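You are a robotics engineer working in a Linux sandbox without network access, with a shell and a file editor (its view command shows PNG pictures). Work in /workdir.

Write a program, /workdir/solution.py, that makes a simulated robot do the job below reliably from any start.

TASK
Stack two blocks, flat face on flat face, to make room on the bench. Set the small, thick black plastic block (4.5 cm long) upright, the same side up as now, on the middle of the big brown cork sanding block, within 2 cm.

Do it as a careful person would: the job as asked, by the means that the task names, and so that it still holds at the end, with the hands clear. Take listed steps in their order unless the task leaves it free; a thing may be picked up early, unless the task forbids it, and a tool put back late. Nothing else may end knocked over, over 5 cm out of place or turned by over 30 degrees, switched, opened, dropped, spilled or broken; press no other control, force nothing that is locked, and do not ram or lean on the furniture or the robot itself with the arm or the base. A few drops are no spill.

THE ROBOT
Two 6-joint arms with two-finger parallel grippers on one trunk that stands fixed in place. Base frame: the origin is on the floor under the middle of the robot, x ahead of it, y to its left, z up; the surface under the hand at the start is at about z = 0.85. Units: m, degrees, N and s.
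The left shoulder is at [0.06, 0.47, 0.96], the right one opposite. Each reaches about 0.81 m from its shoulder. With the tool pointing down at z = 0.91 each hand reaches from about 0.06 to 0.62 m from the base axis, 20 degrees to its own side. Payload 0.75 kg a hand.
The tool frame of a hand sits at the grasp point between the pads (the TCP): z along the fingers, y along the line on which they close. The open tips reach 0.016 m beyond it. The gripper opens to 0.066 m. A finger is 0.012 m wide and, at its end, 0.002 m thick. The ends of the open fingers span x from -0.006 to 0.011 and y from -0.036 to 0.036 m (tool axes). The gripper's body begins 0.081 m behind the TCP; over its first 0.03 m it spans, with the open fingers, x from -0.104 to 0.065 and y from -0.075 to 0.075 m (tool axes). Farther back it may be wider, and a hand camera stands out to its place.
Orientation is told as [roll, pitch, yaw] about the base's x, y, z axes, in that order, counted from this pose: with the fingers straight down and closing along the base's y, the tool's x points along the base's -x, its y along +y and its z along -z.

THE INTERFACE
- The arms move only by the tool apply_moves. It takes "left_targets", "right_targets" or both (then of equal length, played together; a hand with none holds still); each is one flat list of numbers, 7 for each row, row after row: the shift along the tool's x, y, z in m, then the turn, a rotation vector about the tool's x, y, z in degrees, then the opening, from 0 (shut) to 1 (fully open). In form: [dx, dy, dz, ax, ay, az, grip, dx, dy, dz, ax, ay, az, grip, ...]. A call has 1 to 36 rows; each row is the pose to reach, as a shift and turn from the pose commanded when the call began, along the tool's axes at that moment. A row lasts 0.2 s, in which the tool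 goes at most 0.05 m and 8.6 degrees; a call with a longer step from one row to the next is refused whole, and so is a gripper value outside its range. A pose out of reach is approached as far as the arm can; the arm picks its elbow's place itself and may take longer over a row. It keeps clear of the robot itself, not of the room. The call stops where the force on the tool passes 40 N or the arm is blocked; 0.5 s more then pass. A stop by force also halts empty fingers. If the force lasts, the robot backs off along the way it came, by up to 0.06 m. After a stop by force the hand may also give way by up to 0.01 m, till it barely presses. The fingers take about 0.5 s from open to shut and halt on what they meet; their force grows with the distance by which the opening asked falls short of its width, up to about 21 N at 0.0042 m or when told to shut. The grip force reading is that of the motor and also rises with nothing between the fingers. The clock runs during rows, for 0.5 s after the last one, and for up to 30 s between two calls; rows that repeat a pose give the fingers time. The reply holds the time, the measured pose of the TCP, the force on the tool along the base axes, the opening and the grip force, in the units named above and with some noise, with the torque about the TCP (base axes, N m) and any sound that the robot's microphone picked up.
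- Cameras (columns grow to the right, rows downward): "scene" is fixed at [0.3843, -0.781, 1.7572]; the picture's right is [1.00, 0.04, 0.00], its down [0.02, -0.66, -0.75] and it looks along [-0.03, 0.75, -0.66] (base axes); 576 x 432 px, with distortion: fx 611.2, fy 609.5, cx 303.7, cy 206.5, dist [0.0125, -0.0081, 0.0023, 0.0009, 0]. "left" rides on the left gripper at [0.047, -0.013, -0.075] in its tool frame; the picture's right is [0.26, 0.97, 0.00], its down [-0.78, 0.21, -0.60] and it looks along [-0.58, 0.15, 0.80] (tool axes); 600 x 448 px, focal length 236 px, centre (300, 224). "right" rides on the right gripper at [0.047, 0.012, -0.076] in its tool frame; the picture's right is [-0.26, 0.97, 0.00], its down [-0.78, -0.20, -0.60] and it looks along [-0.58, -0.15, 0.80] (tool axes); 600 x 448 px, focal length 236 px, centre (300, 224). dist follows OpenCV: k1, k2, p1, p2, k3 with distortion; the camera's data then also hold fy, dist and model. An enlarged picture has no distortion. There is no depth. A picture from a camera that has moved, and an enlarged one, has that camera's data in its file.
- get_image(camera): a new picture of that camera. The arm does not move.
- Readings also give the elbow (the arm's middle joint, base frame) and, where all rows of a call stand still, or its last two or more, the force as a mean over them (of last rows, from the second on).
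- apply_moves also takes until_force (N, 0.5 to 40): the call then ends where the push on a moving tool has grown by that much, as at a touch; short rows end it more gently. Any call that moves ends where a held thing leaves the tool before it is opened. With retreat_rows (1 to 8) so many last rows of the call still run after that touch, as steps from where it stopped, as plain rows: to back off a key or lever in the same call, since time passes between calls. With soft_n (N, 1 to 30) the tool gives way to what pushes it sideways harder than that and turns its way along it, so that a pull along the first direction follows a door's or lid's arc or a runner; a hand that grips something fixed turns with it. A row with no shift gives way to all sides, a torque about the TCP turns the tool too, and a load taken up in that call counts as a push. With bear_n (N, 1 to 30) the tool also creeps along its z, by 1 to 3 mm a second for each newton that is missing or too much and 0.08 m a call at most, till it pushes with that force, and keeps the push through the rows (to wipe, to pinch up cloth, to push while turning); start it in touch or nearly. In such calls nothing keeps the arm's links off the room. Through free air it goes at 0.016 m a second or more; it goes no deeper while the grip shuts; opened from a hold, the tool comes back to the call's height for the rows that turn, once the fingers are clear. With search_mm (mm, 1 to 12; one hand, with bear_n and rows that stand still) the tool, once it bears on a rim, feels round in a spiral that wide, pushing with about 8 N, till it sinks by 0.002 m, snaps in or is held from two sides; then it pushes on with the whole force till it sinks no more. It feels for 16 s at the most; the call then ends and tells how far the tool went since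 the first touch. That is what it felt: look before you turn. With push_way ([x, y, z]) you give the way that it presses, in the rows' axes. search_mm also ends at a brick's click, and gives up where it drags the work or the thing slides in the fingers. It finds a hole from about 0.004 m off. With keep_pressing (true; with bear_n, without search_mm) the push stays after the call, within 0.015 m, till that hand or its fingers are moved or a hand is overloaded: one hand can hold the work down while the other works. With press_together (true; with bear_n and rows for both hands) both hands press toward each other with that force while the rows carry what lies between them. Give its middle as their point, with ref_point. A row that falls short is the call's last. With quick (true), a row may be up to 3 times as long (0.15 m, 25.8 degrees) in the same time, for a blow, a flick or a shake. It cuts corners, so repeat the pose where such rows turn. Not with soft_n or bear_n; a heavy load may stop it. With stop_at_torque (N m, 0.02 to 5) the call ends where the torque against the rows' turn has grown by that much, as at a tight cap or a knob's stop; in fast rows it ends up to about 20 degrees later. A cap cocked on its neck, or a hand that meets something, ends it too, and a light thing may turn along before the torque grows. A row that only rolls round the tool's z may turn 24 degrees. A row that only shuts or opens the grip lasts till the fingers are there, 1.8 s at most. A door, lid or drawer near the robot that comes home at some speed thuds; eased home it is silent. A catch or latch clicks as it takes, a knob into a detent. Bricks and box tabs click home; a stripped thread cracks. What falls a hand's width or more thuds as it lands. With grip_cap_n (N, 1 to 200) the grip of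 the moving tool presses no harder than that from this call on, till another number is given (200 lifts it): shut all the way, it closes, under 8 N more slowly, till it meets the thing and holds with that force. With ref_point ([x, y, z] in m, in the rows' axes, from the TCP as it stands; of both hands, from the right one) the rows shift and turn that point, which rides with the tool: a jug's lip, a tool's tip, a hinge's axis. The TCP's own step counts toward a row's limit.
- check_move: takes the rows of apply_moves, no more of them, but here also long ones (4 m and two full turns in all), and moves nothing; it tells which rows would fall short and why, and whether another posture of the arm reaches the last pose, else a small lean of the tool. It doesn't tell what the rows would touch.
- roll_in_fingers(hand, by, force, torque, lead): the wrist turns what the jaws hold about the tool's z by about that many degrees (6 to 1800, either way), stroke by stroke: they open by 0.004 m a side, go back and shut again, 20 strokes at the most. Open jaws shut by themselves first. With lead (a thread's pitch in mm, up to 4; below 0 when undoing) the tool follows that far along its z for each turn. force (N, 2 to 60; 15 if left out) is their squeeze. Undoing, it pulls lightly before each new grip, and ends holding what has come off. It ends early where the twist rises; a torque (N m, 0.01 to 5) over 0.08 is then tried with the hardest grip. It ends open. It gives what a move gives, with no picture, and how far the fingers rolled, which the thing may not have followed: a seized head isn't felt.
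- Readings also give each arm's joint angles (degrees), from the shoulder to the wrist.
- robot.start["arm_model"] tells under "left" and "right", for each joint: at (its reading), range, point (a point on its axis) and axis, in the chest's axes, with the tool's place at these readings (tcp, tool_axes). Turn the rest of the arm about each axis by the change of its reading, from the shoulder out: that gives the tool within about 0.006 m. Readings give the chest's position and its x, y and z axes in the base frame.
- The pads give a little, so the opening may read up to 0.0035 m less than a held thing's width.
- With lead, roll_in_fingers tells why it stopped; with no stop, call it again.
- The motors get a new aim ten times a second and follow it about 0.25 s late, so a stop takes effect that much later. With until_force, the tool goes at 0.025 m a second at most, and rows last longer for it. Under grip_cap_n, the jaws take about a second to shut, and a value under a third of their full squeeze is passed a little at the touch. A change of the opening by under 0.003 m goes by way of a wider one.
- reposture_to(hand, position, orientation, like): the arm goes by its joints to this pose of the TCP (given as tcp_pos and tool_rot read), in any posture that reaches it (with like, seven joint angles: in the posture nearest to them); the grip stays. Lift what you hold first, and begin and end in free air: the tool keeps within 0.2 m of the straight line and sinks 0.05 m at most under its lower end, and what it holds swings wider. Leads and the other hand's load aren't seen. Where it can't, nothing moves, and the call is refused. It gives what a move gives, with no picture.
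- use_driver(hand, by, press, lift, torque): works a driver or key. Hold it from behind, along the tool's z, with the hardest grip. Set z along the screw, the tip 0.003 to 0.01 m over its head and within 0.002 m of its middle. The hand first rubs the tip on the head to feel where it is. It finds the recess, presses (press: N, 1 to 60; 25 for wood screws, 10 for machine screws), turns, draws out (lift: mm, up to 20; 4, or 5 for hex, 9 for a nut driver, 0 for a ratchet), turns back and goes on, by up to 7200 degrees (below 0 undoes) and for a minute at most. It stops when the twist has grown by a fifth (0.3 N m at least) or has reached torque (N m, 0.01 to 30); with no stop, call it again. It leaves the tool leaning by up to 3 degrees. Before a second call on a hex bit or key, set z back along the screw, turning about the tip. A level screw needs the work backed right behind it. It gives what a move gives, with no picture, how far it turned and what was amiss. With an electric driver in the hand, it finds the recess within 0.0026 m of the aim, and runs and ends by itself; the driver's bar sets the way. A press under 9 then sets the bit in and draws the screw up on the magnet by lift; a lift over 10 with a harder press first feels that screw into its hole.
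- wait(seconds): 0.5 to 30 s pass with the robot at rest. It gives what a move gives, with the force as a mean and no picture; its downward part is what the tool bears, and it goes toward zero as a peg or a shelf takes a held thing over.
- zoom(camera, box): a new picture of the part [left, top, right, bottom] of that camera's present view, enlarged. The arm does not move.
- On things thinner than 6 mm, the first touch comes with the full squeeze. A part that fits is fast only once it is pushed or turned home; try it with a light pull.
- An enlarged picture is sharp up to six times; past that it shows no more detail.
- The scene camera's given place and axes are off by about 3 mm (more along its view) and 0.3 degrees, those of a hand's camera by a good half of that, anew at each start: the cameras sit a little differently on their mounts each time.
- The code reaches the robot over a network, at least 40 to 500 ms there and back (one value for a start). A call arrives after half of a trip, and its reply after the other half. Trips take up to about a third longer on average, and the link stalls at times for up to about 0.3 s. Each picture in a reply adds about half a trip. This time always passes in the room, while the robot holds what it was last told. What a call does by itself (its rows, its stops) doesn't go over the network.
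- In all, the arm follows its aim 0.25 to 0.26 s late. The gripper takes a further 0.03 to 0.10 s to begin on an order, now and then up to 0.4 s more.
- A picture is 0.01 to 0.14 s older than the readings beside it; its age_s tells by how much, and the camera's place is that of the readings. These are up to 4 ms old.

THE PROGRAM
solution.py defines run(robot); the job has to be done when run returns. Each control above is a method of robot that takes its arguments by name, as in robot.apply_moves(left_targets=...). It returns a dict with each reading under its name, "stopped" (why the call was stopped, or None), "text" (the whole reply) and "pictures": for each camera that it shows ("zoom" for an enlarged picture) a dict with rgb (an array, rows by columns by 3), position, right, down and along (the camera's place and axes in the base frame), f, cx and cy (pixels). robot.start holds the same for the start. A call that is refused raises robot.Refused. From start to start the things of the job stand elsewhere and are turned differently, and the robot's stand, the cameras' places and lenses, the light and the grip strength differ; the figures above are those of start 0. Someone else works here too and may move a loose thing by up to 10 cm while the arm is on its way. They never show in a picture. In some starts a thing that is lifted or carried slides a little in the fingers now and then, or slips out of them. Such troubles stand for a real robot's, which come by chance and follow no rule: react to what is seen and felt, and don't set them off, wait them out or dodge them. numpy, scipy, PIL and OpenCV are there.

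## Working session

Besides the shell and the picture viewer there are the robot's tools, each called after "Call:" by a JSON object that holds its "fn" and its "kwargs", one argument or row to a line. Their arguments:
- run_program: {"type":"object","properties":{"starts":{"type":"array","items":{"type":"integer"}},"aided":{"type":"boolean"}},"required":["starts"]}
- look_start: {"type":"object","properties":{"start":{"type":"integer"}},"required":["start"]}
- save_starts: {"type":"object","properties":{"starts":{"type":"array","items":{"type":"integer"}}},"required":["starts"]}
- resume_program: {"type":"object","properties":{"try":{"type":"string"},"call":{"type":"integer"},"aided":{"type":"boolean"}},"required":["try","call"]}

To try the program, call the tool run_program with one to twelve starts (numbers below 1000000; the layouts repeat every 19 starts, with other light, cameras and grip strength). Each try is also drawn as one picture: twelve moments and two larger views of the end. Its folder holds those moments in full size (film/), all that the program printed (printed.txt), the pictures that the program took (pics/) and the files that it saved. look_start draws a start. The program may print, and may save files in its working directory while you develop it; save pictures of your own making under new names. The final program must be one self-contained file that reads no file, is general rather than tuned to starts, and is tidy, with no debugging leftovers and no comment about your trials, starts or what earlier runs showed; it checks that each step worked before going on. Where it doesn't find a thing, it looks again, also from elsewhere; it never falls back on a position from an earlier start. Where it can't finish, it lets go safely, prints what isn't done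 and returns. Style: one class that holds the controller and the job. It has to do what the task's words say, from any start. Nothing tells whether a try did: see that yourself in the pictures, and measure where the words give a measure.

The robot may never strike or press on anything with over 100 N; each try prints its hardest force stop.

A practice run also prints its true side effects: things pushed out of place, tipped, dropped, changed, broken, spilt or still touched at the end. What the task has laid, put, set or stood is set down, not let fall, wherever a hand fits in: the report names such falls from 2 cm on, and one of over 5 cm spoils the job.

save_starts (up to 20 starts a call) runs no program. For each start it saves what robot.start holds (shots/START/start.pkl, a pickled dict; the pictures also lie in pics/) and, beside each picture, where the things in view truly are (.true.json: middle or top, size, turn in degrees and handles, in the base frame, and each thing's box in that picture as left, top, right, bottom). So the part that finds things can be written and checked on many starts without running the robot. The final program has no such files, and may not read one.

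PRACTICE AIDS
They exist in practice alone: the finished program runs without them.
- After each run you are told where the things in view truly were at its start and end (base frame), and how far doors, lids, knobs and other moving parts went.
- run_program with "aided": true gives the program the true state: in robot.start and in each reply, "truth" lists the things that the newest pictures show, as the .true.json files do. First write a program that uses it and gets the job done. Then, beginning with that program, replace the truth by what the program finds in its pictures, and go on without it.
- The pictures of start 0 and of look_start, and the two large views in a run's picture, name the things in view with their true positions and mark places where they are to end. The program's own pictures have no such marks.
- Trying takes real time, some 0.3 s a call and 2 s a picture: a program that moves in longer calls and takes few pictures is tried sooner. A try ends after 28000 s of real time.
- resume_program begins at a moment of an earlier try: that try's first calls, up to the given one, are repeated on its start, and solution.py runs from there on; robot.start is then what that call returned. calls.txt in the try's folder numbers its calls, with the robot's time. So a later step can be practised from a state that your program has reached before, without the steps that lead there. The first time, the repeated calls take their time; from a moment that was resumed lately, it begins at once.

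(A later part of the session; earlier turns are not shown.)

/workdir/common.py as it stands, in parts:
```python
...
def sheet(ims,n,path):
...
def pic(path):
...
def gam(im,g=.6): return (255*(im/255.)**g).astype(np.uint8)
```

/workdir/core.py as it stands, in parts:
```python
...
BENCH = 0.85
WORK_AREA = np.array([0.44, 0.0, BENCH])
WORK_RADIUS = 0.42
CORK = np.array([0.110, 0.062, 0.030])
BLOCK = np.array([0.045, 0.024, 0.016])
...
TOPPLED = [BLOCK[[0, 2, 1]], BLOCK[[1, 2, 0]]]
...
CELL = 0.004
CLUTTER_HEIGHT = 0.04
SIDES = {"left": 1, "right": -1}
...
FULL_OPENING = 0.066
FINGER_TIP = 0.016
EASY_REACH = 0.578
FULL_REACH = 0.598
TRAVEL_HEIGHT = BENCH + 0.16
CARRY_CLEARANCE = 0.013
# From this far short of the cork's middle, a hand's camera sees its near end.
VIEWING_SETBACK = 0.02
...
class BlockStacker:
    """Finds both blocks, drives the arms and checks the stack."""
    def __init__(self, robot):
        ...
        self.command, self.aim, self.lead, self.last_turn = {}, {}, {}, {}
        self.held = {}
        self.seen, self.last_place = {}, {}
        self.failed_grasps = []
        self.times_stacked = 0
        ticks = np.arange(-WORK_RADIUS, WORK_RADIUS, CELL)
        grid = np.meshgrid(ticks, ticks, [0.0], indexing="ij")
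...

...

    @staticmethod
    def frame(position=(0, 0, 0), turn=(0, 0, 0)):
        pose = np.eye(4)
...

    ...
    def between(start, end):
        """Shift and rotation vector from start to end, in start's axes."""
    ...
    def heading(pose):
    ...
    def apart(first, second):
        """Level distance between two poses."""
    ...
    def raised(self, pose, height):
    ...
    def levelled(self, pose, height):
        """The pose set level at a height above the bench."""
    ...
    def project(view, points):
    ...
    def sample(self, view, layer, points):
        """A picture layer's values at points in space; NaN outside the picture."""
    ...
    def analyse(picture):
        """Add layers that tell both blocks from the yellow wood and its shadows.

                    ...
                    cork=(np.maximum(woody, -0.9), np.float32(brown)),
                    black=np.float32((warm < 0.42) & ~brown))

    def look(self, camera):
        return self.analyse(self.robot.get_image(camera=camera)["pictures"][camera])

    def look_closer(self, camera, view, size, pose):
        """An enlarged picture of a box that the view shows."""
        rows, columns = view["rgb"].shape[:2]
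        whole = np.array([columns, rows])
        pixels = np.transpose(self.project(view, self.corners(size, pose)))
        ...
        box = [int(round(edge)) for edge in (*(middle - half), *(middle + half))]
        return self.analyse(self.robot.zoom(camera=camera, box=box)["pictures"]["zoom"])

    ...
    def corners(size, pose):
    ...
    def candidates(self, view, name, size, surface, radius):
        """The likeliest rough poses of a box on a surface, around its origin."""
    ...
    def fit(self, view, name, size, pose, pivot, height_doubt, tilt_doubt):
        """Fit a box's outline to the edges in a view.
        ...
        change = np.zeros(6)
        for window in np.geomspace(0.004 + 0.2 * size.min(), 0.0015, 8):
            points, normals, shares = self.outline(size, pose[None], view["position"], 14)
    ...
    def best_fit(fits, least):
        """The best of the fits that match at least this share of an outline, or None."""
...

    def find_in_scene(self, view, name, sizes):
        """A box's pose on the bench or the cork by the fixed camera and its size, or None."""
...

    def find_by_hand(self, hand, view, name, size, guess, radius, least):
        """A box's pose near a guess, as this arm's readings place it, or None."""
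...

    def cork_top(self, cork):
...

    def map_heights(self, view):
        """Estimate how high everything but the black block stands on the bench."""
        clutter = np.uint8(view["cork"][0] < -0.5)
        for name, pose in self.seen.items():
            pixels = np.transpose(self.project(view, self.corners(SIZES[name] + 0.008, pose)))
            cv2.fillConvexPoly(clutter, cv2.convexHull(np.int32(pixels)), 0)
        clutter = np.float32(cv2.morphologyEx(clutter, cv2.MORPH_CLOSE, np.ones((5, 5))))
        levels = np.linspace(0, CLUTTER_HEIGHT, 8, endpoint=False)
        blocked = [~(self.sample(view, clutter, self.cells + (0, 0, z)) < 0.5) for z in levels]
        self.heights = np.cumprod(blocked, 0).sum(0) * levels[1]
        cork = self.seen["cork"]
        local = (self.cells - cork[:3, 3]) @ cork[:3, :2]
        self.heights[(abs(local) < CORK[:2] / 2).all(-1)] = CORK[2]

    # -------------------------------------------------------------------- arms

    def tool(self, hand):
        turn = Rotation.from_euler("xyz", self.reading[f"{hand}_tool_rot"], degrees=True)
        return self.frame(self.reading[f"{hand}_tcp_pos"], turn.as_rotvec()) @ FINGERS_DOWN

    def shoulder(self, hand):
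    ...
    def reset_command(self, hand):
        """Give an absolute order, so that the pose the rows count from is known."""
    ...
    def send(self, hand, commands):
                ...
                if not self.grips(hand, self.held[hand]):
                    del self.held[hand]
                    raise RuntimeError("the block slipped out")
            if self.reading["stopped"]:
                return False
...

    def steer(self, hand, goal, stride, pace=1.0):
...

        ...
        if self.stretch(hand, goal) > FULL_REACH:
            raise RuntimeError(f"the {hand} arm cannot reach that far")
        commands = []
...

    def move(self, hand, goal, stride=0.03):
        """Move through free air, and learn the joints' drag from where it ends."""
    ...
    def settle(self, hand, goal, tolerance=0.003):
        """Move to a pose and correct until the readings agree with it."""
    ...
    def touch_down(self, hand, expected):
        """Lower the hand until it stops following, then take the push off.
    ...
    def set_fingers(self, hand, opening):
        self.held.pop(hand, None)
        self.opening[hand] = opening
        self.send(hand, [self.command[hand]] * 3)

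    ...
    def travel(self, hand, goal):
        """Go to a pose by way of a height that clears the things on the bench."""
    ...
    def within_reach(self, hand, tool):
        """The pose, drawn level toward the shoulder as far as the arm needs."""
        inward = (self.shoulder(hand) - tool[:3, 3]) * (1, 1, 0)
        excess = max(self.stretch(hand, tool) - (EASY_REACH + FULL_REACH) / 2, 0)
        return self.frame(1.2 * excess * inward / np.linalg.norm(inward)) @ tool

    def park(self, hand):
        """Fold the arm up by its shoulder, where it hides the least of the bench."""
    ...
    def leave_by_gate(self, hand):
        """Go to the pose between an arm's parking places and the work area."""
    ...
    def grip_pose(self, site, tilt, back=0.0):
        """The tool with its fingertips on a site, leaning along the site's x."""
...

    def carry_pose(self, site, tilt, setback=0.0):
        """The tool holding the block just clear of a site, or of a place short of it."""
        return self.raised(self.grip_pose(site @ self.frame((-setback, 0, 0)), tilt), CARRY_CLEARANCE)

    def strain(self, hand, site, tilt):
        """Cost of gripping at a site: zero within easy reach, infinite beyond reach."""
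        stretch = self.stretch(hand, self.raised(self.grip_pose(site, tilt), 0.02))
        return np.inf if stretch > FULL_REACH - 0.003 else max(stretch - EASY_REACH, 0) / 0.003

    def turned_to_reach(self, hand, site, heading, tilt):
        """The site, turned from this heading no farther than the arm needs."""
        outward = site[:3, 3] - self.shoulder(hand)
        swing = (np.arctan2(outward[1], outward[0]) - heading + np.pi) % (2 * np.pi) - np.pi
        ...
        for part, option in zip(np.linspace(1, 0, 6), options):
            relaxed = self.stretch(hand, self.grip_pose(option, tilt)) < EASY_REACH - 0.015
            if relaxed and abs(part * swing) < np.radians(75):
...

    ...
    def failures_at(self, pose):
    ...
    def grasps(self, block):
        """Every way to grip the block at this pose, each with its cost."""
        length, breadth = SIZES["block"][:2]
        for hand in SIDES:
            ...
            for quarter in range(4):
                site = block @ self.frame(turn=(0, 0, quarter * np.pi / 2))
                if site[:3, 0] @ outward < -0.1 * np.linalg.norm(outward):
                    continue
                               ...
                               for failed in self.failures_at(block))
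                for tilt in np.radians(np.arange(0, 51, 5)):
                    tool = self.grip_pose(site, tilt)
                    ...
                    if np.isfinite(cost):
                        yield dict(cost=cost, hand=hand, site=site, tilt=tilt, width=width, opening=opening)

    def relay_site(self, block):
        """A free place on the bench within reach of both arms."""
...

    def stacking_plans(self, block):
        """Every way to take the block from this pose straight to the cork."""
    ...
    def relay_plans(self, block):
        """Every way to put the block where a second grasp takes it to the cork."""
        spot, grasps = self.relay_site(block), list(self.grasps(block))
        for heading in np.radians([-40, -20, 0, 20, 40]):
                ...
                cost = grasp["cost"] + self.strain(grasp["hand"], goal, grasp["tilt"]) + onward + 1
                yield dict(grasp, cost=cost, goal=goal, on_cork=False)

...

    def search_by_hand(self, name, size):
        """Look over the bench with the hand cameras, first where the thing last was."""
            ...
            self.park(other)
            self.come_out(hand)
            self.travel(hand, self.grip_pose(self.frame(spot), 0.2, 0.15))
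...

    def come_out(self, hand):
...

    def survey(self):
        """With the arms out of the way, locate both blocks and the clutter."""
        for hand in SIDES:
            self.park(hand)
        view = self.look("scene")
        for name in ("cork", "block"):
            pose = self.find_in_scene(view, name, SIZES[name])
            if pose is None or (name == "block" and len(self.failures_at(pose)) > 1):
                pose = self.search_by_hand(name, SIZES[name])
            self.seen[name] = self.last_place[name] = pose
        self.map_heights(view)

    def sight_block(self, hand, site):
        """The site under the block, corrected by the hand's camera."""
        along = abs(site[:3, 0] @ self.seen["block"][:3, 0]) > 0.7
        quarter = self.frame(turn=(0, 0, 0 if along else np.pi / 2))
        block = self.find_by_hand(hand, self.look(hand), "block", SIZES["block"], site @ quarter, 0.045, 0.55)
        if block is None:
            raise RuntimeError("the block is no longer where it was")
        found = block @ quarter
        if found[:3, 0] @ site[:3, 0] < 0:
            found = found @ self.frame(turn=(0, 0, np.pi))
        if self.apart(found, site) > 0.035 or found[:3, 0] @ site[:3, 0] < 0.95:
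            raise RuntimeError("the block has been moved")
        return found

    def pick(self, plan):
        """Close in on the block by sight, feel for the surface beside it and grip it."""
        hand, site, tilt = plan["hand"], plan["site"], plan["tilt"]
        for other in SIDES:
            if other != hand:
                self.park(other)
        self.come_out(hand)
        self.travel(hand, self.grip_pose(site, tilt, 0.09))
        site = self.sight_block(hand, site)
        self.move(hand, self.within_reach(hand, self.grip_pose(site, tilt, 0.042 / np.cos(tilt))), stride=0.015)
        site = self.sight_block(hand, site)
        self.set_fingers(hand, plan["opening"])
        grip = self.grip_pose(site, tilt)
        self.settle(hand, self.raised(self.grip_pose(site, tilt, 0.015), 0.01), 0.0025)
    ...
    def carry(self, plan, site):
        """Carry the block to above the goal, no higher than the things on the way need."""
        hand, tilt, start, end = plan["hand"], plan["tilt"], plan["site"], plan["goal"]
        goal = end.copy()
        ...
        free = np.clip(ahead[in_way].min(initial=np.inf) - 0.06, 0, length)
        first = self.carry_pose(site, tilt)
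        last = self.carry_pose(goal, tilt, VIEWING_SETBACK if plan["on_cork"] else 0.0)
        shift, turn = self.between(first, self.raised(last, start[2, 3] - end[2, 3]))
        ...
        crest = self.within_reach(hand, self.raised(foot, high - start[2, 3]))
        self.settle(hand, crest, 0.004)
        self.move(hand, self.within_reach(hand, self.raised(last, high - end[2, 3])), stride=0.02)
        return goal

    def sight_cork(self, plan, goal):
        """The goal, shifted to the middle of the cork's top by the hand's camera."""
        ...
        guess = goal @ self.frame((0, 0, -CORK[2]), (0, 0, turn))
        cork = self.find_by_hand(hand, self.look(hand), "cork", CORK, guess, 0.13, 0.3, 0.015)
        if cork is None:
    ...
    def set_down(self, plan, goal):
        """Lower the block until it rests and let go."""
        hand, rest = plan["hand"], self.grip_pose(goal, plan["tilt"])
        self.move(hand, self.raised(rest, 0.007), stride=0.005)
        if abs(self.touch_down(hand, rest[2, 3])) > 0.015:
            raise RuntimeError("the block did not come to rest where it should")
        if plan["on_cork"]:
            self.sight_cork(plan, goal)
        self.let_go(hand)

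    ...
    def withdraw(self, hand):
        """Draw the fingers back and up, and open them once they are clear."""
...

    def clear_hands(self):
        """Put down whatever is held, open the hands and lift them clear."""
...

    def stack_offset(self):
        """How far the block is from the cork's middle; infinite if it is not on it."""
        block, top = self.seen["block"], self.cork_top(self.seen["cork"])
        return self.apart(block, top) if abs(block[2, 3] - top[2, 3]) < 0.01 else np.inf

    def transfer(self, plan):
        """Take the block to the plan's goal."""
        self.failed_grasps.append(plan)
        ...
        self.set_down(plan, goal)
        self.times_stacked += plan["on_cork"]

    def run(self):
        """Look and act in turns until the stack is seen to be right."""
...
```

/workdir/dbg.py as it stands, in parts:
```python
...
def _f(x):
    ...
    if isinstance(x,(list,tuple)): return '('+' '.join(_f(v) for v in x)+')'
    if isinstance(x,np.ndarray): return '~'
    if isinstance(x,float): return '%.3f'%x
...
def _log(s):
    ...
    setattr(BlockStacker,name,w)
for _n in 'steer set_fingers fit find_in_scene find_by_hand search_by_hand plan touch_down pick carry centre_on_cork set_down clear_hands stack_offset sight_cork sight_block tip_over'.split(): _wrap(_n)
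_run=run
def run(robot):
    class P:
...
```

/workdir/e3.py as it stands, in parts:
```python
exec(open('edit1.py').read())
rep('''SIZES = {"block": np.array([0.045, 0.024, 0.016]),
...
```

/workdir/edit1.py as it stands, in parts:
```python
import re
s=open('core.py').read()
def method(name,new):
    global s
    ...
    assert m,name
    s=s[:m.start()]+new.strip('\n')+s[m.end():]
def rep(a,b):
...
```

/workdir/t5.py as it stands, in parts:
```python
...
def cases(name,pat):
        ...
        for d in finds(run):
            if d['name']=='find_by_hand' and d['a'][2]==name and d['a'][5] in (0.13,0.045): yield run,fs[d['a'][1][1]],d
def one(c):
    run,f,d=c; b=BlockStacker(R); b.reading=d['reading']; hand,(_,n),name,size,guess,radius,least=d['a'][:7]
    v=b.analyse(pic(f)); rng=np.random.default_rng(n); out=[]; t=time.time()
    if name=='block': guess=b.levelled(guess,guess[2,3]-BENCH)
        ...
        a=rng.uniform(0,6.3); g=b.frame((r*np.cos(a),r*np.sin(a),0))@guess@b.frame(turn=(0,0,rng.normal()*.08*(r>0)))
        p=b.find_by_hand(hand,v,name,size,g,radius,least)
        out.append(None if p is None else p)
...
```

View /workdir/view/a.png

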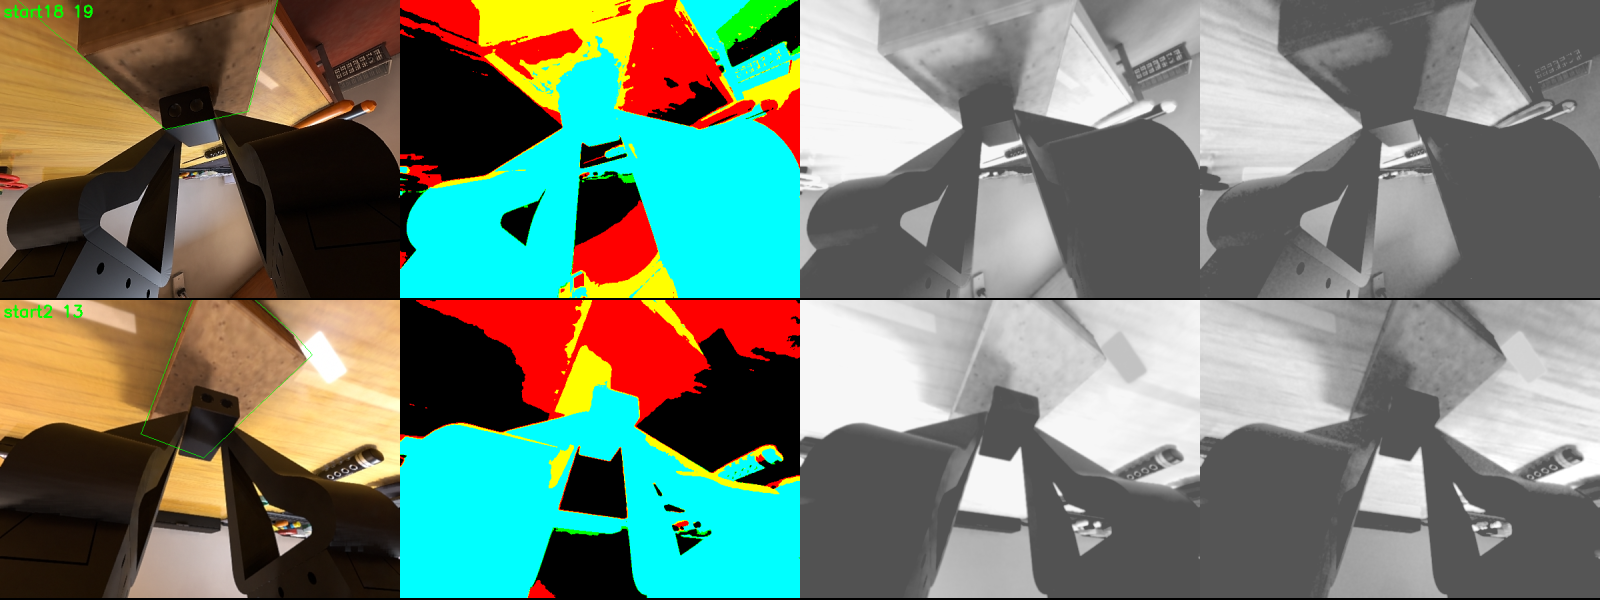

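```bash
cd /workdir && cat > e4.py <<'E'
exec(open('edit1.py').read())
rep('''        self.held = {}
        self.seen, self.last_place = {}, {}
        self.failed_grasps = []
        self.times_stacked = 0
''','''        self.reach_margin = 0.0
        self.held, self.refuge = {}, {}
        self.seen, self.last_place = {}, {}
        self.size = {"block": BLOCK, "cork": CORK}
        self.cork_pixels = None
        self.dropped = False
        self.underside = None
        self.failed_grasps = []
        self.times_stacked = 0
''')
rep('''        for window in np.geomspace(0.004 + 0.2 * size.min(), 0.0015, 8):''',
'''        widest = 0.004 + 0.2 * size.min()
        for window in (widest, widest, *np.geomspace(widest, 0.0015, 8)):''')
rep('''                    black=np.float32((warm < 0.42) & ~brown))''','''                    black=np.float32((warm < 0.42) & ~brown),
                    bare=wood & (woody > -0.12))''')
method('look','''
    def look(self, camera):
        view = self.analyse(self.robot.get_image(camera=camera)["pictures"][camera])
        if camera in SIDES:
            view["tcp"] = self.tool(camera)[:3, 3]
        return view
''')
rep('''    def look_closer(self, camera, view, size, pose):
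        """An enlarged picture of a box that the view shows."""''','''    def look_closer(self, view, size, pose):
        """An enlarged picture of a box that the fixed camera's view shows."""''')
rep('self.robot.zoom(camera=camera, box=box)','self.robot.zoom(camera="scene", box=box)')
rep('''    @staticmethod
    def outline(''','''    def silhouette(self, view, size, pose):
        """Mask of the pixels that a box covers."""
        pixels = np.transpose(self.project(view, self.corners(size, pose)))
        mask = np.zeros(view["rgb"].shape[:2], np.uint8)
        return cv2.fillConvexPoly(mask, cv2.convexHull(np.int32(pixels)), 1) > 0

    @staticmethod
    def outline(''')
method('find_in_scene','''
    def possible_sizes(self, name):
        if name == "cork":
            return [CORK]
        return [BLOCK, *TOPPLED] if self.dropped else [BLOCK]

    def find_in_scene(self, view, name):
        """A block's pose and its size as it lies, by the fixed camera; else None."""
        fits = []
        for size in self.possible_sizes(name):
            roughs = self.candidates(view, name, size, self.frame(WORK_AREA), WORK_RADIUS)[:4]
            if name == "block":
                top = self.cork_top(self.seen["cork"])
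                roughs[:0] = self.candidates(view, name, size, top, 0.06)[:1]
            handicap = 0.1 if name == "block" and size is not BLOCK else 0.0
            for rough in roughs:
                close = self.look_closer(view, size, rough)
                pose, matched, misfit = self.fit(close, name, size, rough, rough[:3, 3], 1e-4, 1e-3)
                if matched > 0.9:
                    return pose, size
                fits.append((pose, matched, misfit + handicap, size))
        best = self.best_fit(fits, 0.6 if name == "block" else 0.5)
        return best and (best[0], best[3])
''')
method('find_by_hand','''
    def find_by_hand(self, view, name, size, guess, radius, least):
        """A box's pose near a guess, as the looking arm's readings place it, or None."""
        fits = [self.fit(view, name, size, rough, view["tcp"], 0.004, 0.02)
                for rough in (guess, *self.candidates(view, name, size, guess, radius))]
        best = self.best_fit(fits, least)
        return best and best[0]
''')
method('map_heights','''
    def map_heights(self, view):
        """Estimate how high everything but the black block stands on the bench."""
        clutter = np.uint8(view["cork"][0] < -0.5)
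        for name, pose in self.seen.items():
            clutter[self.silhouette(view, self.size[name] + 0.008, pose)] = 0
        clutter = np.float32(cv2.morphologyEx(clutter, cv2.MORPH_CLOSE, np.ones((5, 5))))
        levels = np.linspace(0, CLUTTER_HEIGHT, 8, endpoint=False)
        blocked = [~(self.sample(view, clutter, self.cells + (0, 0, z)) < 0.5) for z in levels]
        self.heights = np.cumprod(blocked, 0).sum(0) * levels[1]
        cork = self.seen["cork"]
        local = (self.cells - cork[:3, 3]) @ cork[:3, :2]
        self.heights[(abs(local) < CORK[:2] / 2).all(-1)] = CORK[2]

    def check_cork(self):
        """Raise if the fixed camera now shows bare bench where it saw the cork."""
        uncovered = self.look("scene")["bare"] & self.cork_pixels
        if uncovered.sum() > 20 + 0.2 * self.cork_pixels.sum():
            raise RuntimeError("the cork has been moved")
''')
rep('''            raise RuntimeError(f"the {hand} arm cannot reach that far")''','''            self.reach_margin += 0.01
            raise RuntimeError(f"the {hand} arm cannot reach that far")''')
rep('''                    del self.held[hand]
''','''                    del self.held[hand]
                    self.dropped = True
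''')
method('strain','''
    def strain(self, hand, site, tilt):
        """Cost of gripping at a site: zero within easy reach, infinite beyond reach."""
        stretch = self.stretch(hand, self.raised(self.grip_pose(site, tilt), 0.02))
        if stretch > FULL_REACH - 0.003:
            return np.inf
        return (max(stretch + self.reach_margin - EASY_REACH, 0) / 0.016) ** 3
''')
rep("EASY_REACH = 0.578\n","EASY_REACH = 0.565\n")
rep("< EASY_REACH - 0.015","< EASY_REACH")
rep("(EASY_REACH + FULL_REACH) / 2, 0)","(FULL_REACH - 0.01), 0)")
rep('length, breadth = SIZES["block"][:2]','length, breadth = self.size["block"][:2]')
rep('''                        yield dict(cost=cost, hand=hand, site=site, tilt=tilt, width=width, opening=opening)''',
'''                        yield dict(cost=cost, hand=hand, site=site, width=width, opening=opening,
                                   tilt=tilt, goal_tilt=tilt, on_cork=False)''')
method('relay_site','''
    def free_site(self, near, hands, reach):
        """A free place on the bench near a pose, within this reach of these arms."""
        room = ndimage.distance_transform_edt(self.heights == 0) * CELL
        farthest = np.max([np.linalg.norm((self.cells - self.shoulder(hand))[..., :2], axis=-1)
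                           for hand in hands], 0)
        way = np.linalg.norm(self.cells - near[:3, 3], axis=-1)
        cost = 12 * np.maximum(0.075 - room, 0) + 6 * np.maximum(farthest - reach, 0) + way
        return self.frame(self.cells[np.unravel_index(cost.argmin(), cost.shape)])
''')
rep("self.relay_site(block), list","self.free_site(block, SIDES, 0.59), list")
rep("yield dict(grasp, cost=cost, goal=goal, on_cork=False)","yield dict(grasp, cost=cost, goal=goal)")
method('plan','''
    def righting_plans(self, block):
        """Every way to tip the toppled block far enough to settle on its underside."""
        underside = block[:3, 1] * np.sign(block[:3, 1] @ self.underside)
        spots = {hand: self.free_site(block, [hand], 0.52) for hand in SIDES}
        for grasp in self.grasps(block):
            hand, site = grasp["hand"], grasp["site"]
            way = round(site[:3, 0] @ underside)
            tilt = grasp["tilt"] - way * np.radians(45)
            if way and -0.3 < tilt < MOST_TILT + 0.01:
                goal = self.turned_to_reach(hand, spots[hand], self.heading(site), tilt)
                cost = grasp["cost"] + self.strain(hand, goal, tilt)
                yield dict(grasp, cost=cost, goal=goal, goal_tilt=tilt)

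    def plan(self):
        block = self.seen["block"]
        if self.size["block"] is BLOCK:
            plans = [*self.stacking_plans(block), *self.relay_plans(block)]
        else:
            plans = self.righting_plans(block)
        plans = [plan for plan in plans if np.isfinite(plan["cost"])]
        if not plans:
            raise RuntimeError("the blocks are out of reach")
        return min(plans, key=lambda plan: plan["cost"])
''')
rep("np.radians(np.arange(0, 51, 5))","np.linspace(0, MOST_TILT, 11)")
rep("FINGER_TIP = 0.016\n","FINGER_TIP = 0.016\nMOST_TILT = np.radians(50)\n")
method('search_by_hand','''
    def look_down_on(self, hand, spot, height):
        self.travel(hand, self.grip_pose(self.frame((*spot[:2], BENCH)), 0.2, height))
        return self.look(hand)

    def find_on_cork(self, view):
        """The block's pose on the cork, from a hand's view that shows both; else None."""
        cork = self.find_by_hand(view, "cork", CORK, self.seen["cork"], 0.05, 0.5)
        if cork is None:
            return None
        block = self.find_by_hand(view, "block", BLOCK, self.cork_top(cork), 0.05, 0.7)
        if block is None:
            return None
        return self.levelled(self.seen["cork"] @ np.linalg.inv(cork) @ block, CORK[2])

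    def search_by_hand(self, name):
        """Look over the bench with the hand cameras, first where the thing last was."""
        spots = [WORK_AREA + (x, y, 0) for y in (0.06, -0.06, 0.2, -0.2) for x in (-0.06, 0.08)]
        if name in self.last_place:
            spots.insert(0, np.append(self.last_place[name][:2, 3], BENCH))
        for spot in spots:
            hand = "left" if spot[1] > 0 else "right"
            self.bring_out(hand)
            view = self.look_down_on(hand, spot, 0.15)
            pose = self.find_on_cork(view) if name == "block" else None
            if pose is not None:
                return pose, BLOCK
            for size in self.possible_sizes(name):
                pose = self.find_by_hand(view, name, size, self.frame(spot), 0.16, 0.7)
                if pose is not None:
                    close = self.look_down_on(hand, pose[:3, 3], 0.1)
                    pose = self.find_by_hand(close, name, size, self.levelled(pose, 0), 0.03, 0.7)
                if pose is not None:
                    return self.levelled(pose, 0), size
        raise RuntimeError(f"the {name} is nowhere to be seen")
''')
method('come_out','''
    def bring_out(self, hand):
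        """Park the other arm and unfold this one."""
        self.park("left" if hand == "right" else "right")
        if self.apart(self.tool(hand), self.frame(self.shoulder(hand))) < 0.25:
            self.leave_by_gate(hand)
''')
method('survey','''
    def survey(self):
        """With the arms out of the way, locate both blocks and the clutter."""
        for hand in SIDES:
            self.park(hand)
        view = self.look("scene")
        cork = self.find_in_scene(view, "cork")
        self.seen["cork"] = self.last_place["cork"] = (cork or self.search_by_hand("cork"))[0]
        # Both come from one kind of camera, so that their errors cancel.
        block, size = (cork and self.find_in_scene(view, "block")) or self.search_by_hand("block")
        if size is not BLOCK and self.size["block"] is BLOCK:
            # A block that topples turns its underside toward where it came from.
            self.underside = self.last_place["block"][:3, 3] - block[:3, 3]
        self.seen["block"] = self.last_place["block"] = block
        self.size["block"] = size
        self.cork_pixels = self.silhouette(view, CORK, self.seen["cork"]) & (view["cork"][0] < -0.2)
        self.map_heights(view)
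''')
rep('''        block, size = (cork and self.find_in_scene(view, "block")) or self.search_by_hand("block")
''','''        found = cork and self.find_in_scene(view, "block")
        trusted = found and len(self.failures_at(found[0])) < 3
        block, size = found if trusted else self.search_by_hand("block")
''')
method('sight_block','''
    def sight_block(self, hand, site):
        """The site under the block, corrected by the hand's camera."""
        along = abs(site[:3, 0] @ self.seen["block"][:3, 0]) > 0.7
        quarter = self.frame(turn=(0, 0, 0 if along else np.pi / 2))
        guess = self.levelled(site @ quarter, site[2, 3] - BENCH)
        block = self.find_by_hand(self.look(hand), "block", self.size["block"], guess, 0.045, 0.5)
        if block is None:
            raise RuntimeError("the block is no longer where it was")
        found = block @ quarter
        if found[:3, 0] @ site[:3, 0] < 0:
            found = found @ self.frame(turn=(0, 0, np.pi))
        if self.apart(found, site) > 0.035 or found[:3, 0] @ site[:3, 0] < 0.95:
            raise RuntimeError("the block has been moved")
        return found
''')
rep('''        for other in SIDES:
            if other != hand:
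                self.park(other)
        self.come_out(hand)
''','''        self.bring_out(hand)
''')
rep('''        self.set_fingers(hand, plan["opening"])
''','''        self.check_cork()
        self.set_fingers(hand, plan["opening"])
''')
rep('''        last = self.carry_pose(goal, tilt, VIEWING''','''        last = self.carry_pose(goal, plan["goal_tilt"], VIEWING''')
rep('''        first = self.carry_pose(site, tilt)''','''        first = self.carry_pose(site, plan["tilt"])''')
rep('''hand, tilt, start, end = plan["hand"], plan["tilt"], plan["site"], plan["goal"]''','''hand, start, end = plan["hand"], plan["site"], plan["goal"]''')
rep('''        self.settle(hand, crest, 0.004)
''','''        self.settle(hand, crest, 0.004)
        if free < length:
            self.check_cork()
        self.refuge[hand] = crest
''')
rep('''self.find_by_hand(hand, self.look(hand), "cork", CORK, guess, 0.13, 0.3, 0.015)''','''self.find_by_hand(self.look(hand), "cork", CORK, guess, 0.13, 0.3)''')
rep('''self.grip_pose(goal, plan["tilt"])''','''self.grip_pose(goal, plan["goal_tilt"])''')
rep('''        if plan["on_cork"]:
            self.sight_cork(plan, goal)
''','')
method('clear_hands','''
    def put_back(self, hand):
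        """Set the held block down where it last was over a free, flat surface."""
        refuge = self.refuge.pop(hand, None)
        if refuge is not None:
            lifted = self.raised(self.tool(hand), max(refuge[2, 3] - self.tool(hand)[2, 3], 0))
            self.settle(hand, self.within_reach(hand, lifted), 0.005)
            self.move(hand, refuge, stride=0.02)
        self.touch_down(hand, BENCH + FINGER_TIP)

    def clear_hands(self):
        """Put down whatever is held, open the hands and lift them clear."""
        for hand in SIDES:
            if hand not in self.command:
                self.reset_command(hand)
            if hand in self.held:
                self.put_back(hand)
            if self.tool(hand)[2, 3] < TRAVEL_HEIGHT - 0.03:
                self.withdraw(hand)
                self.reset_command(hand)
''')
rep('''        self.held.pop(hand, None)
''','''        self.held.pop(hand, None)
        self.refuge.pop(hand, None)
''')
method('stack_offset','''
    def stack_offset(self):
        """How far the block is from the cork's middle; infinite unless flat on it."""
        block, top = self.seen["block"], self.cork_top(self.seen["cork"])
        stacked = self.size["block"] is BLOCK and abs(block[2, 3] - top[2, 3]) < 0.01
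        return self.apart(block, top) if stacked else np.inf
''')
rep('''        self.times_stacked += plan["on_cork"]
''','''        self.times_stacked += plan["on_cork"]
        self.underside = plan["goal"][:3, :3] @ plan["site"][:3, :3].T @ self.underside
''')
rep("self.underside = None","self.underside = np.zeros(3)")
open('core.py','w').write(s)
E
python e4.py && grep -n "SIZES" core.py; python - <<'E'
s=open('/workdir/t5.py').read()
s=s.replace("""            if d['name']=='find_by_hand' and d['a'][2]""","""            if d['name']=='find_by_hand' and not isinstance(d['a'][0],str): d['a'].insert(0,fs[d['a'][0][1]].split('_')[-1][:-4])
            if d['name']=='find_by_hand' and d['a'][2]""")
s=s.replace("v=b.analyse(pic(f));","v=b.analyse(pic(f)); v['tcp']=b.tool(hand)[:3,3];").replace("b.find_by_hand(hand,v,","b.find_by_hand(v,")
open('/workdir/t5.py','w').write(s)
s=open('/workdir/dbg.py').read()
s=s.replace(" tip_over'"," check_cork put_back'")
s=s.replace("    if isinstance(x,np.ndarray): return '~'","    if isinstance(x,np.ndarray): return str(np.round(x*1000)) if x.shape==(3,) else '~'")
s=s.replace("_run=run\n","""_look=BlockStacker.look
def _look2(self,c):
    v=_look(self,c)
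    if c=='scene' and self.cork_pixels is not None: _log('   uncovered %d of %d'%((v['bare']&self.cork_pixels).sum(),self.cork_pixels.sum()))
    return v
BlockStacker.look=_look2
_run=run
""")
open('/workdir/dbg.py','w').write(s)
E
cat > slides.py <<'E'
import re,glob,sys,numpy as np
for run in sorted(glob.glob(sys.argv[1])):
    held=False; B=None; out=[]
    for l in open(run+'/trace.txt'):
        m=re.search(r'TRUTH droop block (.*)',l)
        if m: B=eval(m[1])
        if ' pick  ->' in l: held=True; rel=[]
        m=re.match(r'([\d.]+)  (steer|set_fingers) (\w) at \[(.*?)\|(.*?)\]',l)
        if m and held and B:
            if m[2]=='set_fingers':
                held=False
                if rel:
                    r=np.array(rel); out.append('dxyz %s tilt %d top %d drop %d'%(np.round(np.ptp(r[:,:3],axis=0)).astype(int),r[:,3].max(),r[:,4].max()-858,r[-1,4]-B[0][2]*1000))
            else: rel.append([*(np.array(B[0])*1000-np.array(m[4].split(),float)),B[2],B[0][2]*1000])
    print(run[5:],' | '.join(out))
E
python slides.py 'runs/00[56]_*'
```

```text
005_start0 dxyz [2 1 2] tilt 3 top 12 drop 0 | dxyz [3 1 9] tilt 15 top 38 drop 0
005_start1 dxyz [1 1 1] tilt 1 top 40 drop 38 | dxyz [2 2 1] tilt 1 top 44 drop 0
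005_start2 dxyz [2 1 2] tilt 1 top 11 drop 0 | dxyz [1 1 2] tilt 1 top 46 drop 0
005_start3 dxyz [2 1 1] tilt 1 top 13 drop 0 | dxyz [1 1 2] tilt 1 top 55 drop 0
005_start4 dxyz [2 1 4] tilt 2 top 9 drop 0 | dxyz [3 3 4] tilt 1 top 46 drop 0
005_start6 dxyz [2 2 2] tilt 1 top 44 drop 0
005_start7 dxyz [1 2 2] tilt 4 top 43 drop 1
005_start8 dxyz [2 1 1] tilt 2 top 24 drop 0 | dxyz [4 3 1] tilt 2 top 42 drop 0
006_start1 dxyz [1 1 1] tilt 3 top 12 drop 0 | dxyz [3 1 5] tilt 5 top 53 drop 1
006_start10 dxyz [ 2  1 10] tilt 2 top 12 drop 0 | dxyz [1 1 2] tilt 1 top 45 drop 0
006_start11 dxyz [1 2 6] tilt 2 top 9 drop 0 | dxyz [3 4 1] tilt 2 top 48 drop 1
006_start12 dxyz [2 1 1] tilt 1 top 15 drop 0 | dxyz [2 2 3] tilt 3 top 43 drop 1
006_start13 dxyz [4 4 4] tilt 1 top 46 drop 0
006_start14 dxyz [1 1 1] tilt 1 top 15 drop 0 | dxyz [1 1 1] tilt 1 top 46 drop 0
006_start15 dxyz [1 1 1] tilt 2 top 43 drop 0
006_start16 dxyz [2 1 1] tilt 2 top 44 drop 16
006_start17 dxyz [2 2 1] tilt 2 top 45 drop 0
006_start18 dxyz [1 2 2] tilt 4 top 45 drop 1
006_start9 dxyz [1 1 1] tilt 1 top 44 drop 0
```

```bash
cd /workdir && cat > slides2.py <<'E'
import re,glob,sys,numpy as np
for run in sys.argv[1:]:
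    held=False; B=None; print('==',run)
    for l in open('runs/'+run+'/trace.txt'):
        m=re.search(r'TRUTH droop block (.*)',l)
        if m: B=eval(m[1])
        m=re.match(r'([\d.]+)  (steer|set_fingers) (\w) at \[(.*?)\|(.*?)\].*gap (\S+)',l)
        if m and B:
            rel=np.round(np.array(B[0])*1000-np.array(m[4].split(),float)).astype(int)
            if m[2]=='set_fingers': held=False; rel0=rel
            elif held: print(' %s:z%d %s t%d;'%(m[1][:-2],B[0][2]*1000-858,str((rel-rel0).tolist()).replace(' ',''),B[2]),end='')
        if ' pick  ->' in l: held=True; print('\n pick',end='')
        if ' carry  ->' in l: print(' CARRIED',end='')
    print()
E
python slides2.py 005_start0 006_start10 006_start11 006_start1
```

```text
== 005_start0

 pick 41:z6 [-1,0,1] t1; 42:z6 [-1,0,0] t1; 44:z8 [-1,0,1] t0; 45:z12 [-1,0,1] t0; 47:z12 [0,0,-1] t3; 48:z11 [0,0,0] t2; CARRIED 49:z8 [-1,-1,0] t2; 50:z4 [-1,0,-1] t2; 51:z3 [-1,-1,0] t2; 52:z1 [0,0,0] t2; 53:z1 [0,-1,0] t3; 54:z0 [0,-1,0] t1; 55:z0 [0,-1,0] t1;
 pick 92:z7 [0,0,0] t1; 93:z7 [0,1,0] t1; 94:z11 [1,0,0] t2; 95:z6 [0,0,-9] t15; 97:z36 [1,0,-8] t15; 99:z38 [1,1,-8] t15; CARRIED 101:z33 [2,0,-6] t8; 102:z31 [3,1,-6] t3; 103:z31 [3,0,-5] t2; 104:z30 [3,0,-5] t0; 105:z30 [3,0,-5] t0;
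== 006_start10

 pick 43:z7 [0,0,0] t1; 44:z12 [0,1,0] t0; 48:z1 [0,1,-9] t1; 49:z2 [0,1,-9] t2; CARRIED 51:z0 [0,0,-9] t1; 52:z0 [2,0,-9] t0; 53:z0 [1,1,-9] t0; 55:z0 [1,1,-9] t0; 56:z0 [1,0,-9] t0; 57:z0 [1,0,-9] t0;
 pick 115:z1 [0,0,0] t1; 117:z12 [0,0,0] t1; 118:z10 [0,0,0] t0; 120:z39 [0,0,-1] t1; 122:z40 [0,0,-2] t1; CARRIED 124:z45 [0,0,-2] t1; 126:z36 [0,-1,-2] t1; 127:z35 [0,-1,-2] t1; 128:z33 [0,0,-1] t1; 130:z31 [0,0,-2] t1; 131:z30 [1,-1,-2] t1; 133:z30 [0,-1,-2] t1; 134:z30 [0,0,-2] t1;
== 006_start11

 pick 56:z9 [0,0,0] t0; 59:z4 [0,-3,-6] t2; 61:z5 [0,-2,-5] t2; CARRIED 62:z4 [0,-2,-6] t2; 63:z2 [0,-2,-5] t2; 65:z1 [1,-3,-5] t2; 66:z0 [0,-2,-6] t1; 67:z0 [0,-2,-6] t1;
 pick 164:z4 [0,0,0] t2; 165:z9 [0,0,0] t1; 168:z10 [2,1,0] t1; 170:z40 [1,0,0] t1; 171:z44 [1,0,0] t1; 174:z48 [2,4,1] t2; CARRIED 176:z47 [3,3,1] t2; 178:z38 [2,3,1] t1; 179:z34 [3,3,1] t1; 181:z33 [2,3,1] t1; 182:z31 [2,3,1] t2; 183:z30 [2,3,0] t2; 185:z30 [2,3,0] t2; 186:z31 [3,3,1] t2;
== 006_start1

 pick
 pick 105:z5 [0,0,-1] t1; 106:z12 [0,0,-1] t1; 108:z12 [0,-1,0] t0; 109:z11 [1,-1,-1] t3; CARRIED 110:z10 [0,0,-1] t3; 111:z8 [0,0,0] t3; 112:z4 [1,0,-1] t3; 114:z3 [0,0,-1] t3; 115:z1 [0,0,-1] t3; 116:z1 [0,0,-1] t3; 117:z1 [0,0,-1] t2; 118:z0 [0,-1,-1] t1;
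 pick 195:z2 [0,-1,1] t1; 196:z7 [0,0,0] t1; 197:z14 [1,0,1] t1; 199:z12 [1,-1,0] t0; 200:z53 [1,0,0] t1; 203:z45 [-1,0,-4] t5; CARRIED 204:z38 [-1,0,-4] t4; 206:z32 [-2,-1,-3] t4; 207:z32 [-2,0,-3] t4; 208:z32 [-2,-1,-3] t4; 209:z31 [-2,0,-4] t4;
```

```bash
cd /workdir && cat > t7.py <<'E'
from t5 import *
import re
ims=[]; done=set()
for run,f,d in cases('cork',sys.argv[1]):
    if run in done: continue
    done.add(run)
    b=BlockStacker(R); b.reading=d['reading']; hand=d['a'][0]; t=d['reading']['time']
    tilt=[float(re.search(r' tilt=([\d.]+)',l)[1]) for l in open(run+'/trace.txt') if ' plan  ->' in l and float(l.split()[0])<t][-1]
    v=b.analyse(pic(f)); exp=b.tool(hand)@np.linalg.inv(b.grip_pose(np.eye(4),tilt))
    fits=[b.fit(v,'block',BLOCK,b.raised(exp,-dz),exp[:3,3],0.003,0.1) for dz in (0,.008)]
    p,m,u=max(fits,key=lambda x:x[1])
    rel=np.linalg.inv(exp)@p
    print(run[5:],'tilt',round(np.degrees(tilt)),'sag %.1f'%(-b.corners(BLOCK,rel)[:,2].min()*1000),np.round(rel[:3,3]*1000),np.round(np.degrees(b.between(exp,p)[1])),'m %.2f'%m,'true tilt',d['truth']['droop block'][2])
    im=gam(v['rgb'])
    for q,c in((exp,(255,0,0)),(p,(0,255,0))):
        cv2.polylines(im,[cv2.convexHull(np.int32(np.transpose(b.project(v,b.corners(BLOCK,q)))))],True,c,1)
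    im=im[90:290,210:410].copy(); cv2.putText(im,run[7:],(2,12),0,.45,(0,255,0),1); ims.append(im)
sheet(ims,7,'view/a.png')
E
python t7.py 'runs/00[56]_*'
```

```text
005_start0 tilt 15 sag 20.8 [  0.   2. -13.] [-3. 18.  0.] m 0.78 true tilt 15
005_start1 tilt 30 sag 14.9 [ 11. -10. -10.] [-1. 12. -2.] m 0.60 true tilt 1
005_start2 tilt 15 sag 1.7 [ 0.  2. -1.] [ 0.  2. -0.] m 0.81 true tilt 1
005_start3 tilt 20 sag 1.2 [-4.  0. -1.] [ 0.  1. -1.] m 0.75 true tilt 0
005_start4 tilt 20 sag 3.8 [ 1. -0. -2.] [-0.  3. -0.] m 0.83 true tilt 1
005_start6 tilt 10 sag 2.9 [10. 10. -2.] [1. 2. 0.] m 0.25 true tilt 1
005_start7 tilt 25 sag 9.6 [-1. -1. -8.] [ 1. -3.  1.] m 0.77 true tilt 4
005_start8 tilt 10 sag 1.3 [-4. -0. -1.] [ 1.  1. -0.] m 0.77 true tilt 1
006_start1 tilt 25 sag 5.2 [-0.  3. -5.] [-2.  0. -2.] m 0.77 true tilt 5
006_start10 tilt 30 sag 5.1 [-6. -2. -3.] [-1.  5. -1.] m 0.72 true tilt 1
006_start11 tilt 30 sag 14.9 [10. -9. -9.] [ 0. 14.  1.] m 0.59 true tilt 2
006_start12 tilt 15 sag 8.4 [-3.  3. -8.] [ 1. -1.  1.] m 0.79 true tilt 3
006_start13 tilt 30 sag 3.6 [-3.  2. -3.] [ 0. -1.  1.] m 0.83 true tilt 1
006_start14 tilt 20 sag 3.7 [ 0.  1. -2.] [-0.  3.  1.] m 0.82 true tilt 0
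006_start15 tilt 0 sag 2.1 [ 0. -3. -1.] [-1.  3. -0.] m 0.77 true tilt 2
006_start16 tilt 5 sag 5.4 [ 1.  3. -3.] [2. 5. 1.] m 0.74 true tilt 1
006_start17 tilt 0 sag 3.9 [ 1.  0. -4.] [ 1.  0. -0.] m 0.80 true tilt 2
006_start18 tilt 40 sag 3.5 [-3. -2. -2.] [-0.  3. -0.] m 0.79 true tilt 3
006_start9 tilt 15 sag 6.9 [ 5.  6. -1.] [-10.  11. -10.] m 0.39 true tilt 0
```

View /workdir/view/a.png

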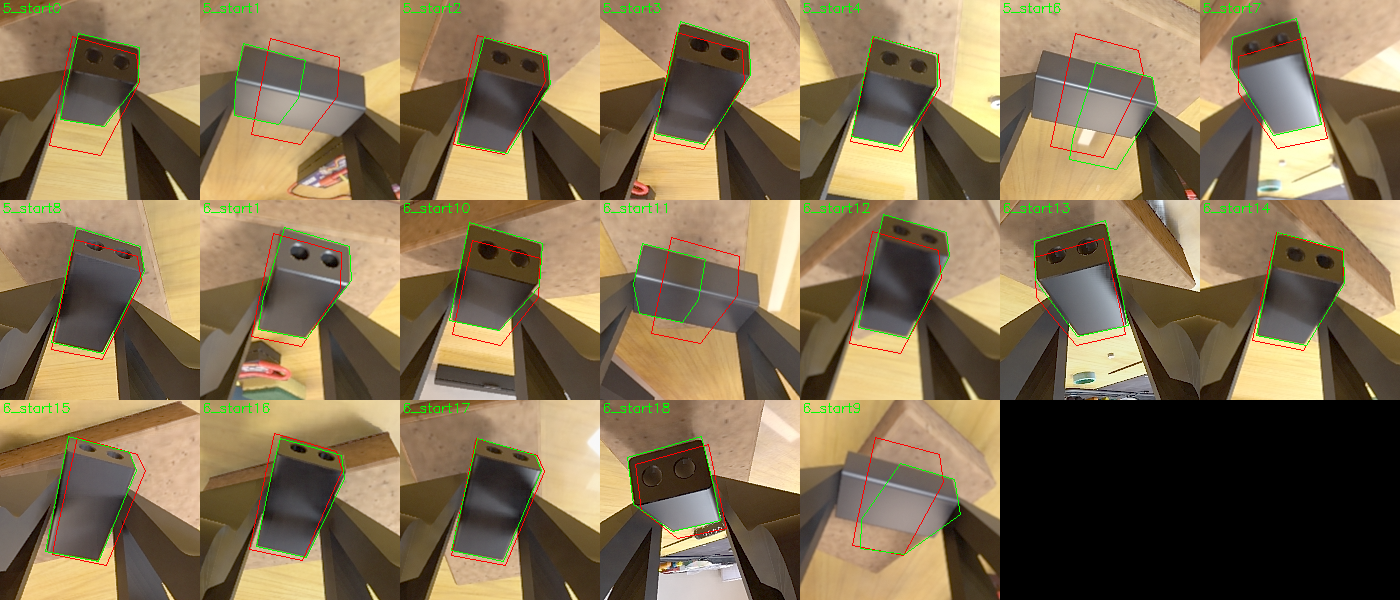

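```bash
cd /workdir && cat > e5.py <<'E'
exec(open('edit1.py').read())
rep("        self.held, self.refuge = {}, {}\n","        self.held, self.refuge = {}, {}\n        self.sag = 0.0\n")
rep("CARRY_CLEARANCE = 0.013","CARRY_CLEARANCE = 0.014")
method('carry_pose','''
    def carry_pose(self, site, tilt, setback=0.0):
        """The tool holding the block just clear of a site, or of a place short of it."""
        tool = self.grip_pose(site @ self.frame((-setback, 0, 0)), tilt)
        return self.raised(tool, CARRY_CLEARANCE + self.sag)
''')
rep('''                site = block @ self.frame(turn=(0, 0, quarter * np.pi / 2))
''','''                turn = self.frame(turn=(0, 0, quarter * np.pi / 2))
                site = block @ turn
''')
rep("hand=hand, site=site, width=width, opening=opening,\n                                   tilt=tilt,","hand=hand, site=site, turn=turn, width=width,\n                                   opening=opening, tilt=tilt,")
method('sight_block','''
    def sight_block(self, plan, site):
        """The site under the block, corrected by the hand's camera."""
        view = self.look(plan["hand"])
        guess = self.levelled(site @ plan["turn"], site[2, 3] - BENCH)
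        block = self.find_by_hand(view, "block", self.size["block"], guess, 0.045, 0.5)
        if block is None:
            raise RuntimeError("the block is no longer where it was")
        found = block @ plan["turn"]
        if found[:3, 0] @ site[:3, 0] < 0:
            found = found @ self.frame(turn=(0, 0, np.pi))
        if self.apart(found, site) > 0.035 or found[:3, 0] @ site[:3, 0] < 0.95:
            raise RuntimeError("the block has been moved")
        return found

    def measure_sag(self, plan):
        """How far the held block has slid below the fingertips; a safe figure if unseen."""
        site = self.tool(plan["hand"]) @ np.linalg.inv(self.grip_pose(np.eye(4), plan["tilt"]))
        view, size = self.look(plan["hand"]), self.size["block"]
        guesses = [self.raised(site @ plan["turn"], -slide) for slide in (0, 0.008)]
        fits = [self.fit(view, "block", size, guess, site[:3, 3], 0.003, 0.1) for guess in guesses]
        pose, matched, _ = max(fits, key=lambda fit: fit[1])
        lowest = self.corners(size, np.linalg.inv(site) @ pose)[:, 2].min()
        return np.clip(-lowest - 0.003, 0, 0.014) if matched > 0.5 else 0.006
''')
s=s.replace("self.sight_block(hand, site)","self.sight_block(plan, site)")
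method('carry','''
    def clear_way(self, start, end):
        """The share of the way that is free at its start's level, and the height after that."""
        length = max(self.apart(start, end), 1e-6)
        way = (end[:2, 3] - start[:2, 3]) / length
        offsets = self.cells[..., :2] - start[:2, 3]
        ahead, aside = offsets @ way, abs(offsets @ (-way[1], way[0]))
        in_way = (ahead > 0.01) & (ahead < length + 0.04) & (aside < 0.04) & (self.heights > 0.006)
        free = np.clip(ahead[in_way].min(initial=np.inf) - 0.06, 0, length)
        return free / length, max(BENCH + self.heights[in_way].max(initial=0), start[2, 3], end[2, 3])

    def carry(self, plan, site):
        """Carry the block to above the goal, no higher than the things on the way need."""
        hand, start, end = plan["hand"], plan["site"], plan["goal"]
        goal = end.copy()
        goal[:3, :3] = site[:3, :3] @ start[:3, :3].T @ end[:3, :3]
        goal[:3, 3] += site[:3, 3] - start[:3, 3]
        free, high = self.clear_way(start, end)
        self.sag = 0.0
        first = self.carry_pose(site, plan["tilt"])
        last = self.carry_pose(goal, plan["goal_tilt"], VIEWING_SETBACK if plan["on_cork"] else 0.0)
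        shift, turn = self.between(first, self.raised(last, start[2, 3] - end[2, 3]))
        foot = first @ self.frame(shift * free, turn * free)
        self.move(hand, first, stride=0.006)
        self.settle(hand, first, 0.005)
        if free > 0:
            self.move(hand, self.within_reach(hand, foot), stride=0.02)
        if free < 1:
            self.sag = self.measure_sag(plan)
            crest = self.within_reach(hand, self.raised(foot, high + self.sag - start[2, 3]))
            self.settle(hand, crest, 0.004)
            self.check_cork()
            self.refuge[hand] = crest
            over = self.within_reach(hand, self.raised(last, high + self.sag - end[2, 3]))
            self.move(hand, over, stride=0.02)
        return goal
''')
rep('''        self.move(hand, self.raised(rest, 0.007), stride=0.005)
        if abs(self.touch_down(hand, rest[2, 3])) > 0.015:''','''        self.move(hand, self.raised(rest, self.sag + 0.007), stride=0.005)
        if abs(self.touch_down(hand, rest[2, 3] + self.sag)) > 0.017:''')
open('core.py','w').write(s)
E
python e5.py && sed -i "s/ check_cork put_back'/ check_cork put_back measure_sag'/" dbg.py && cat core.py dbg.py > solution.py && python -c "import solution"
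```

```text
(no output)
```

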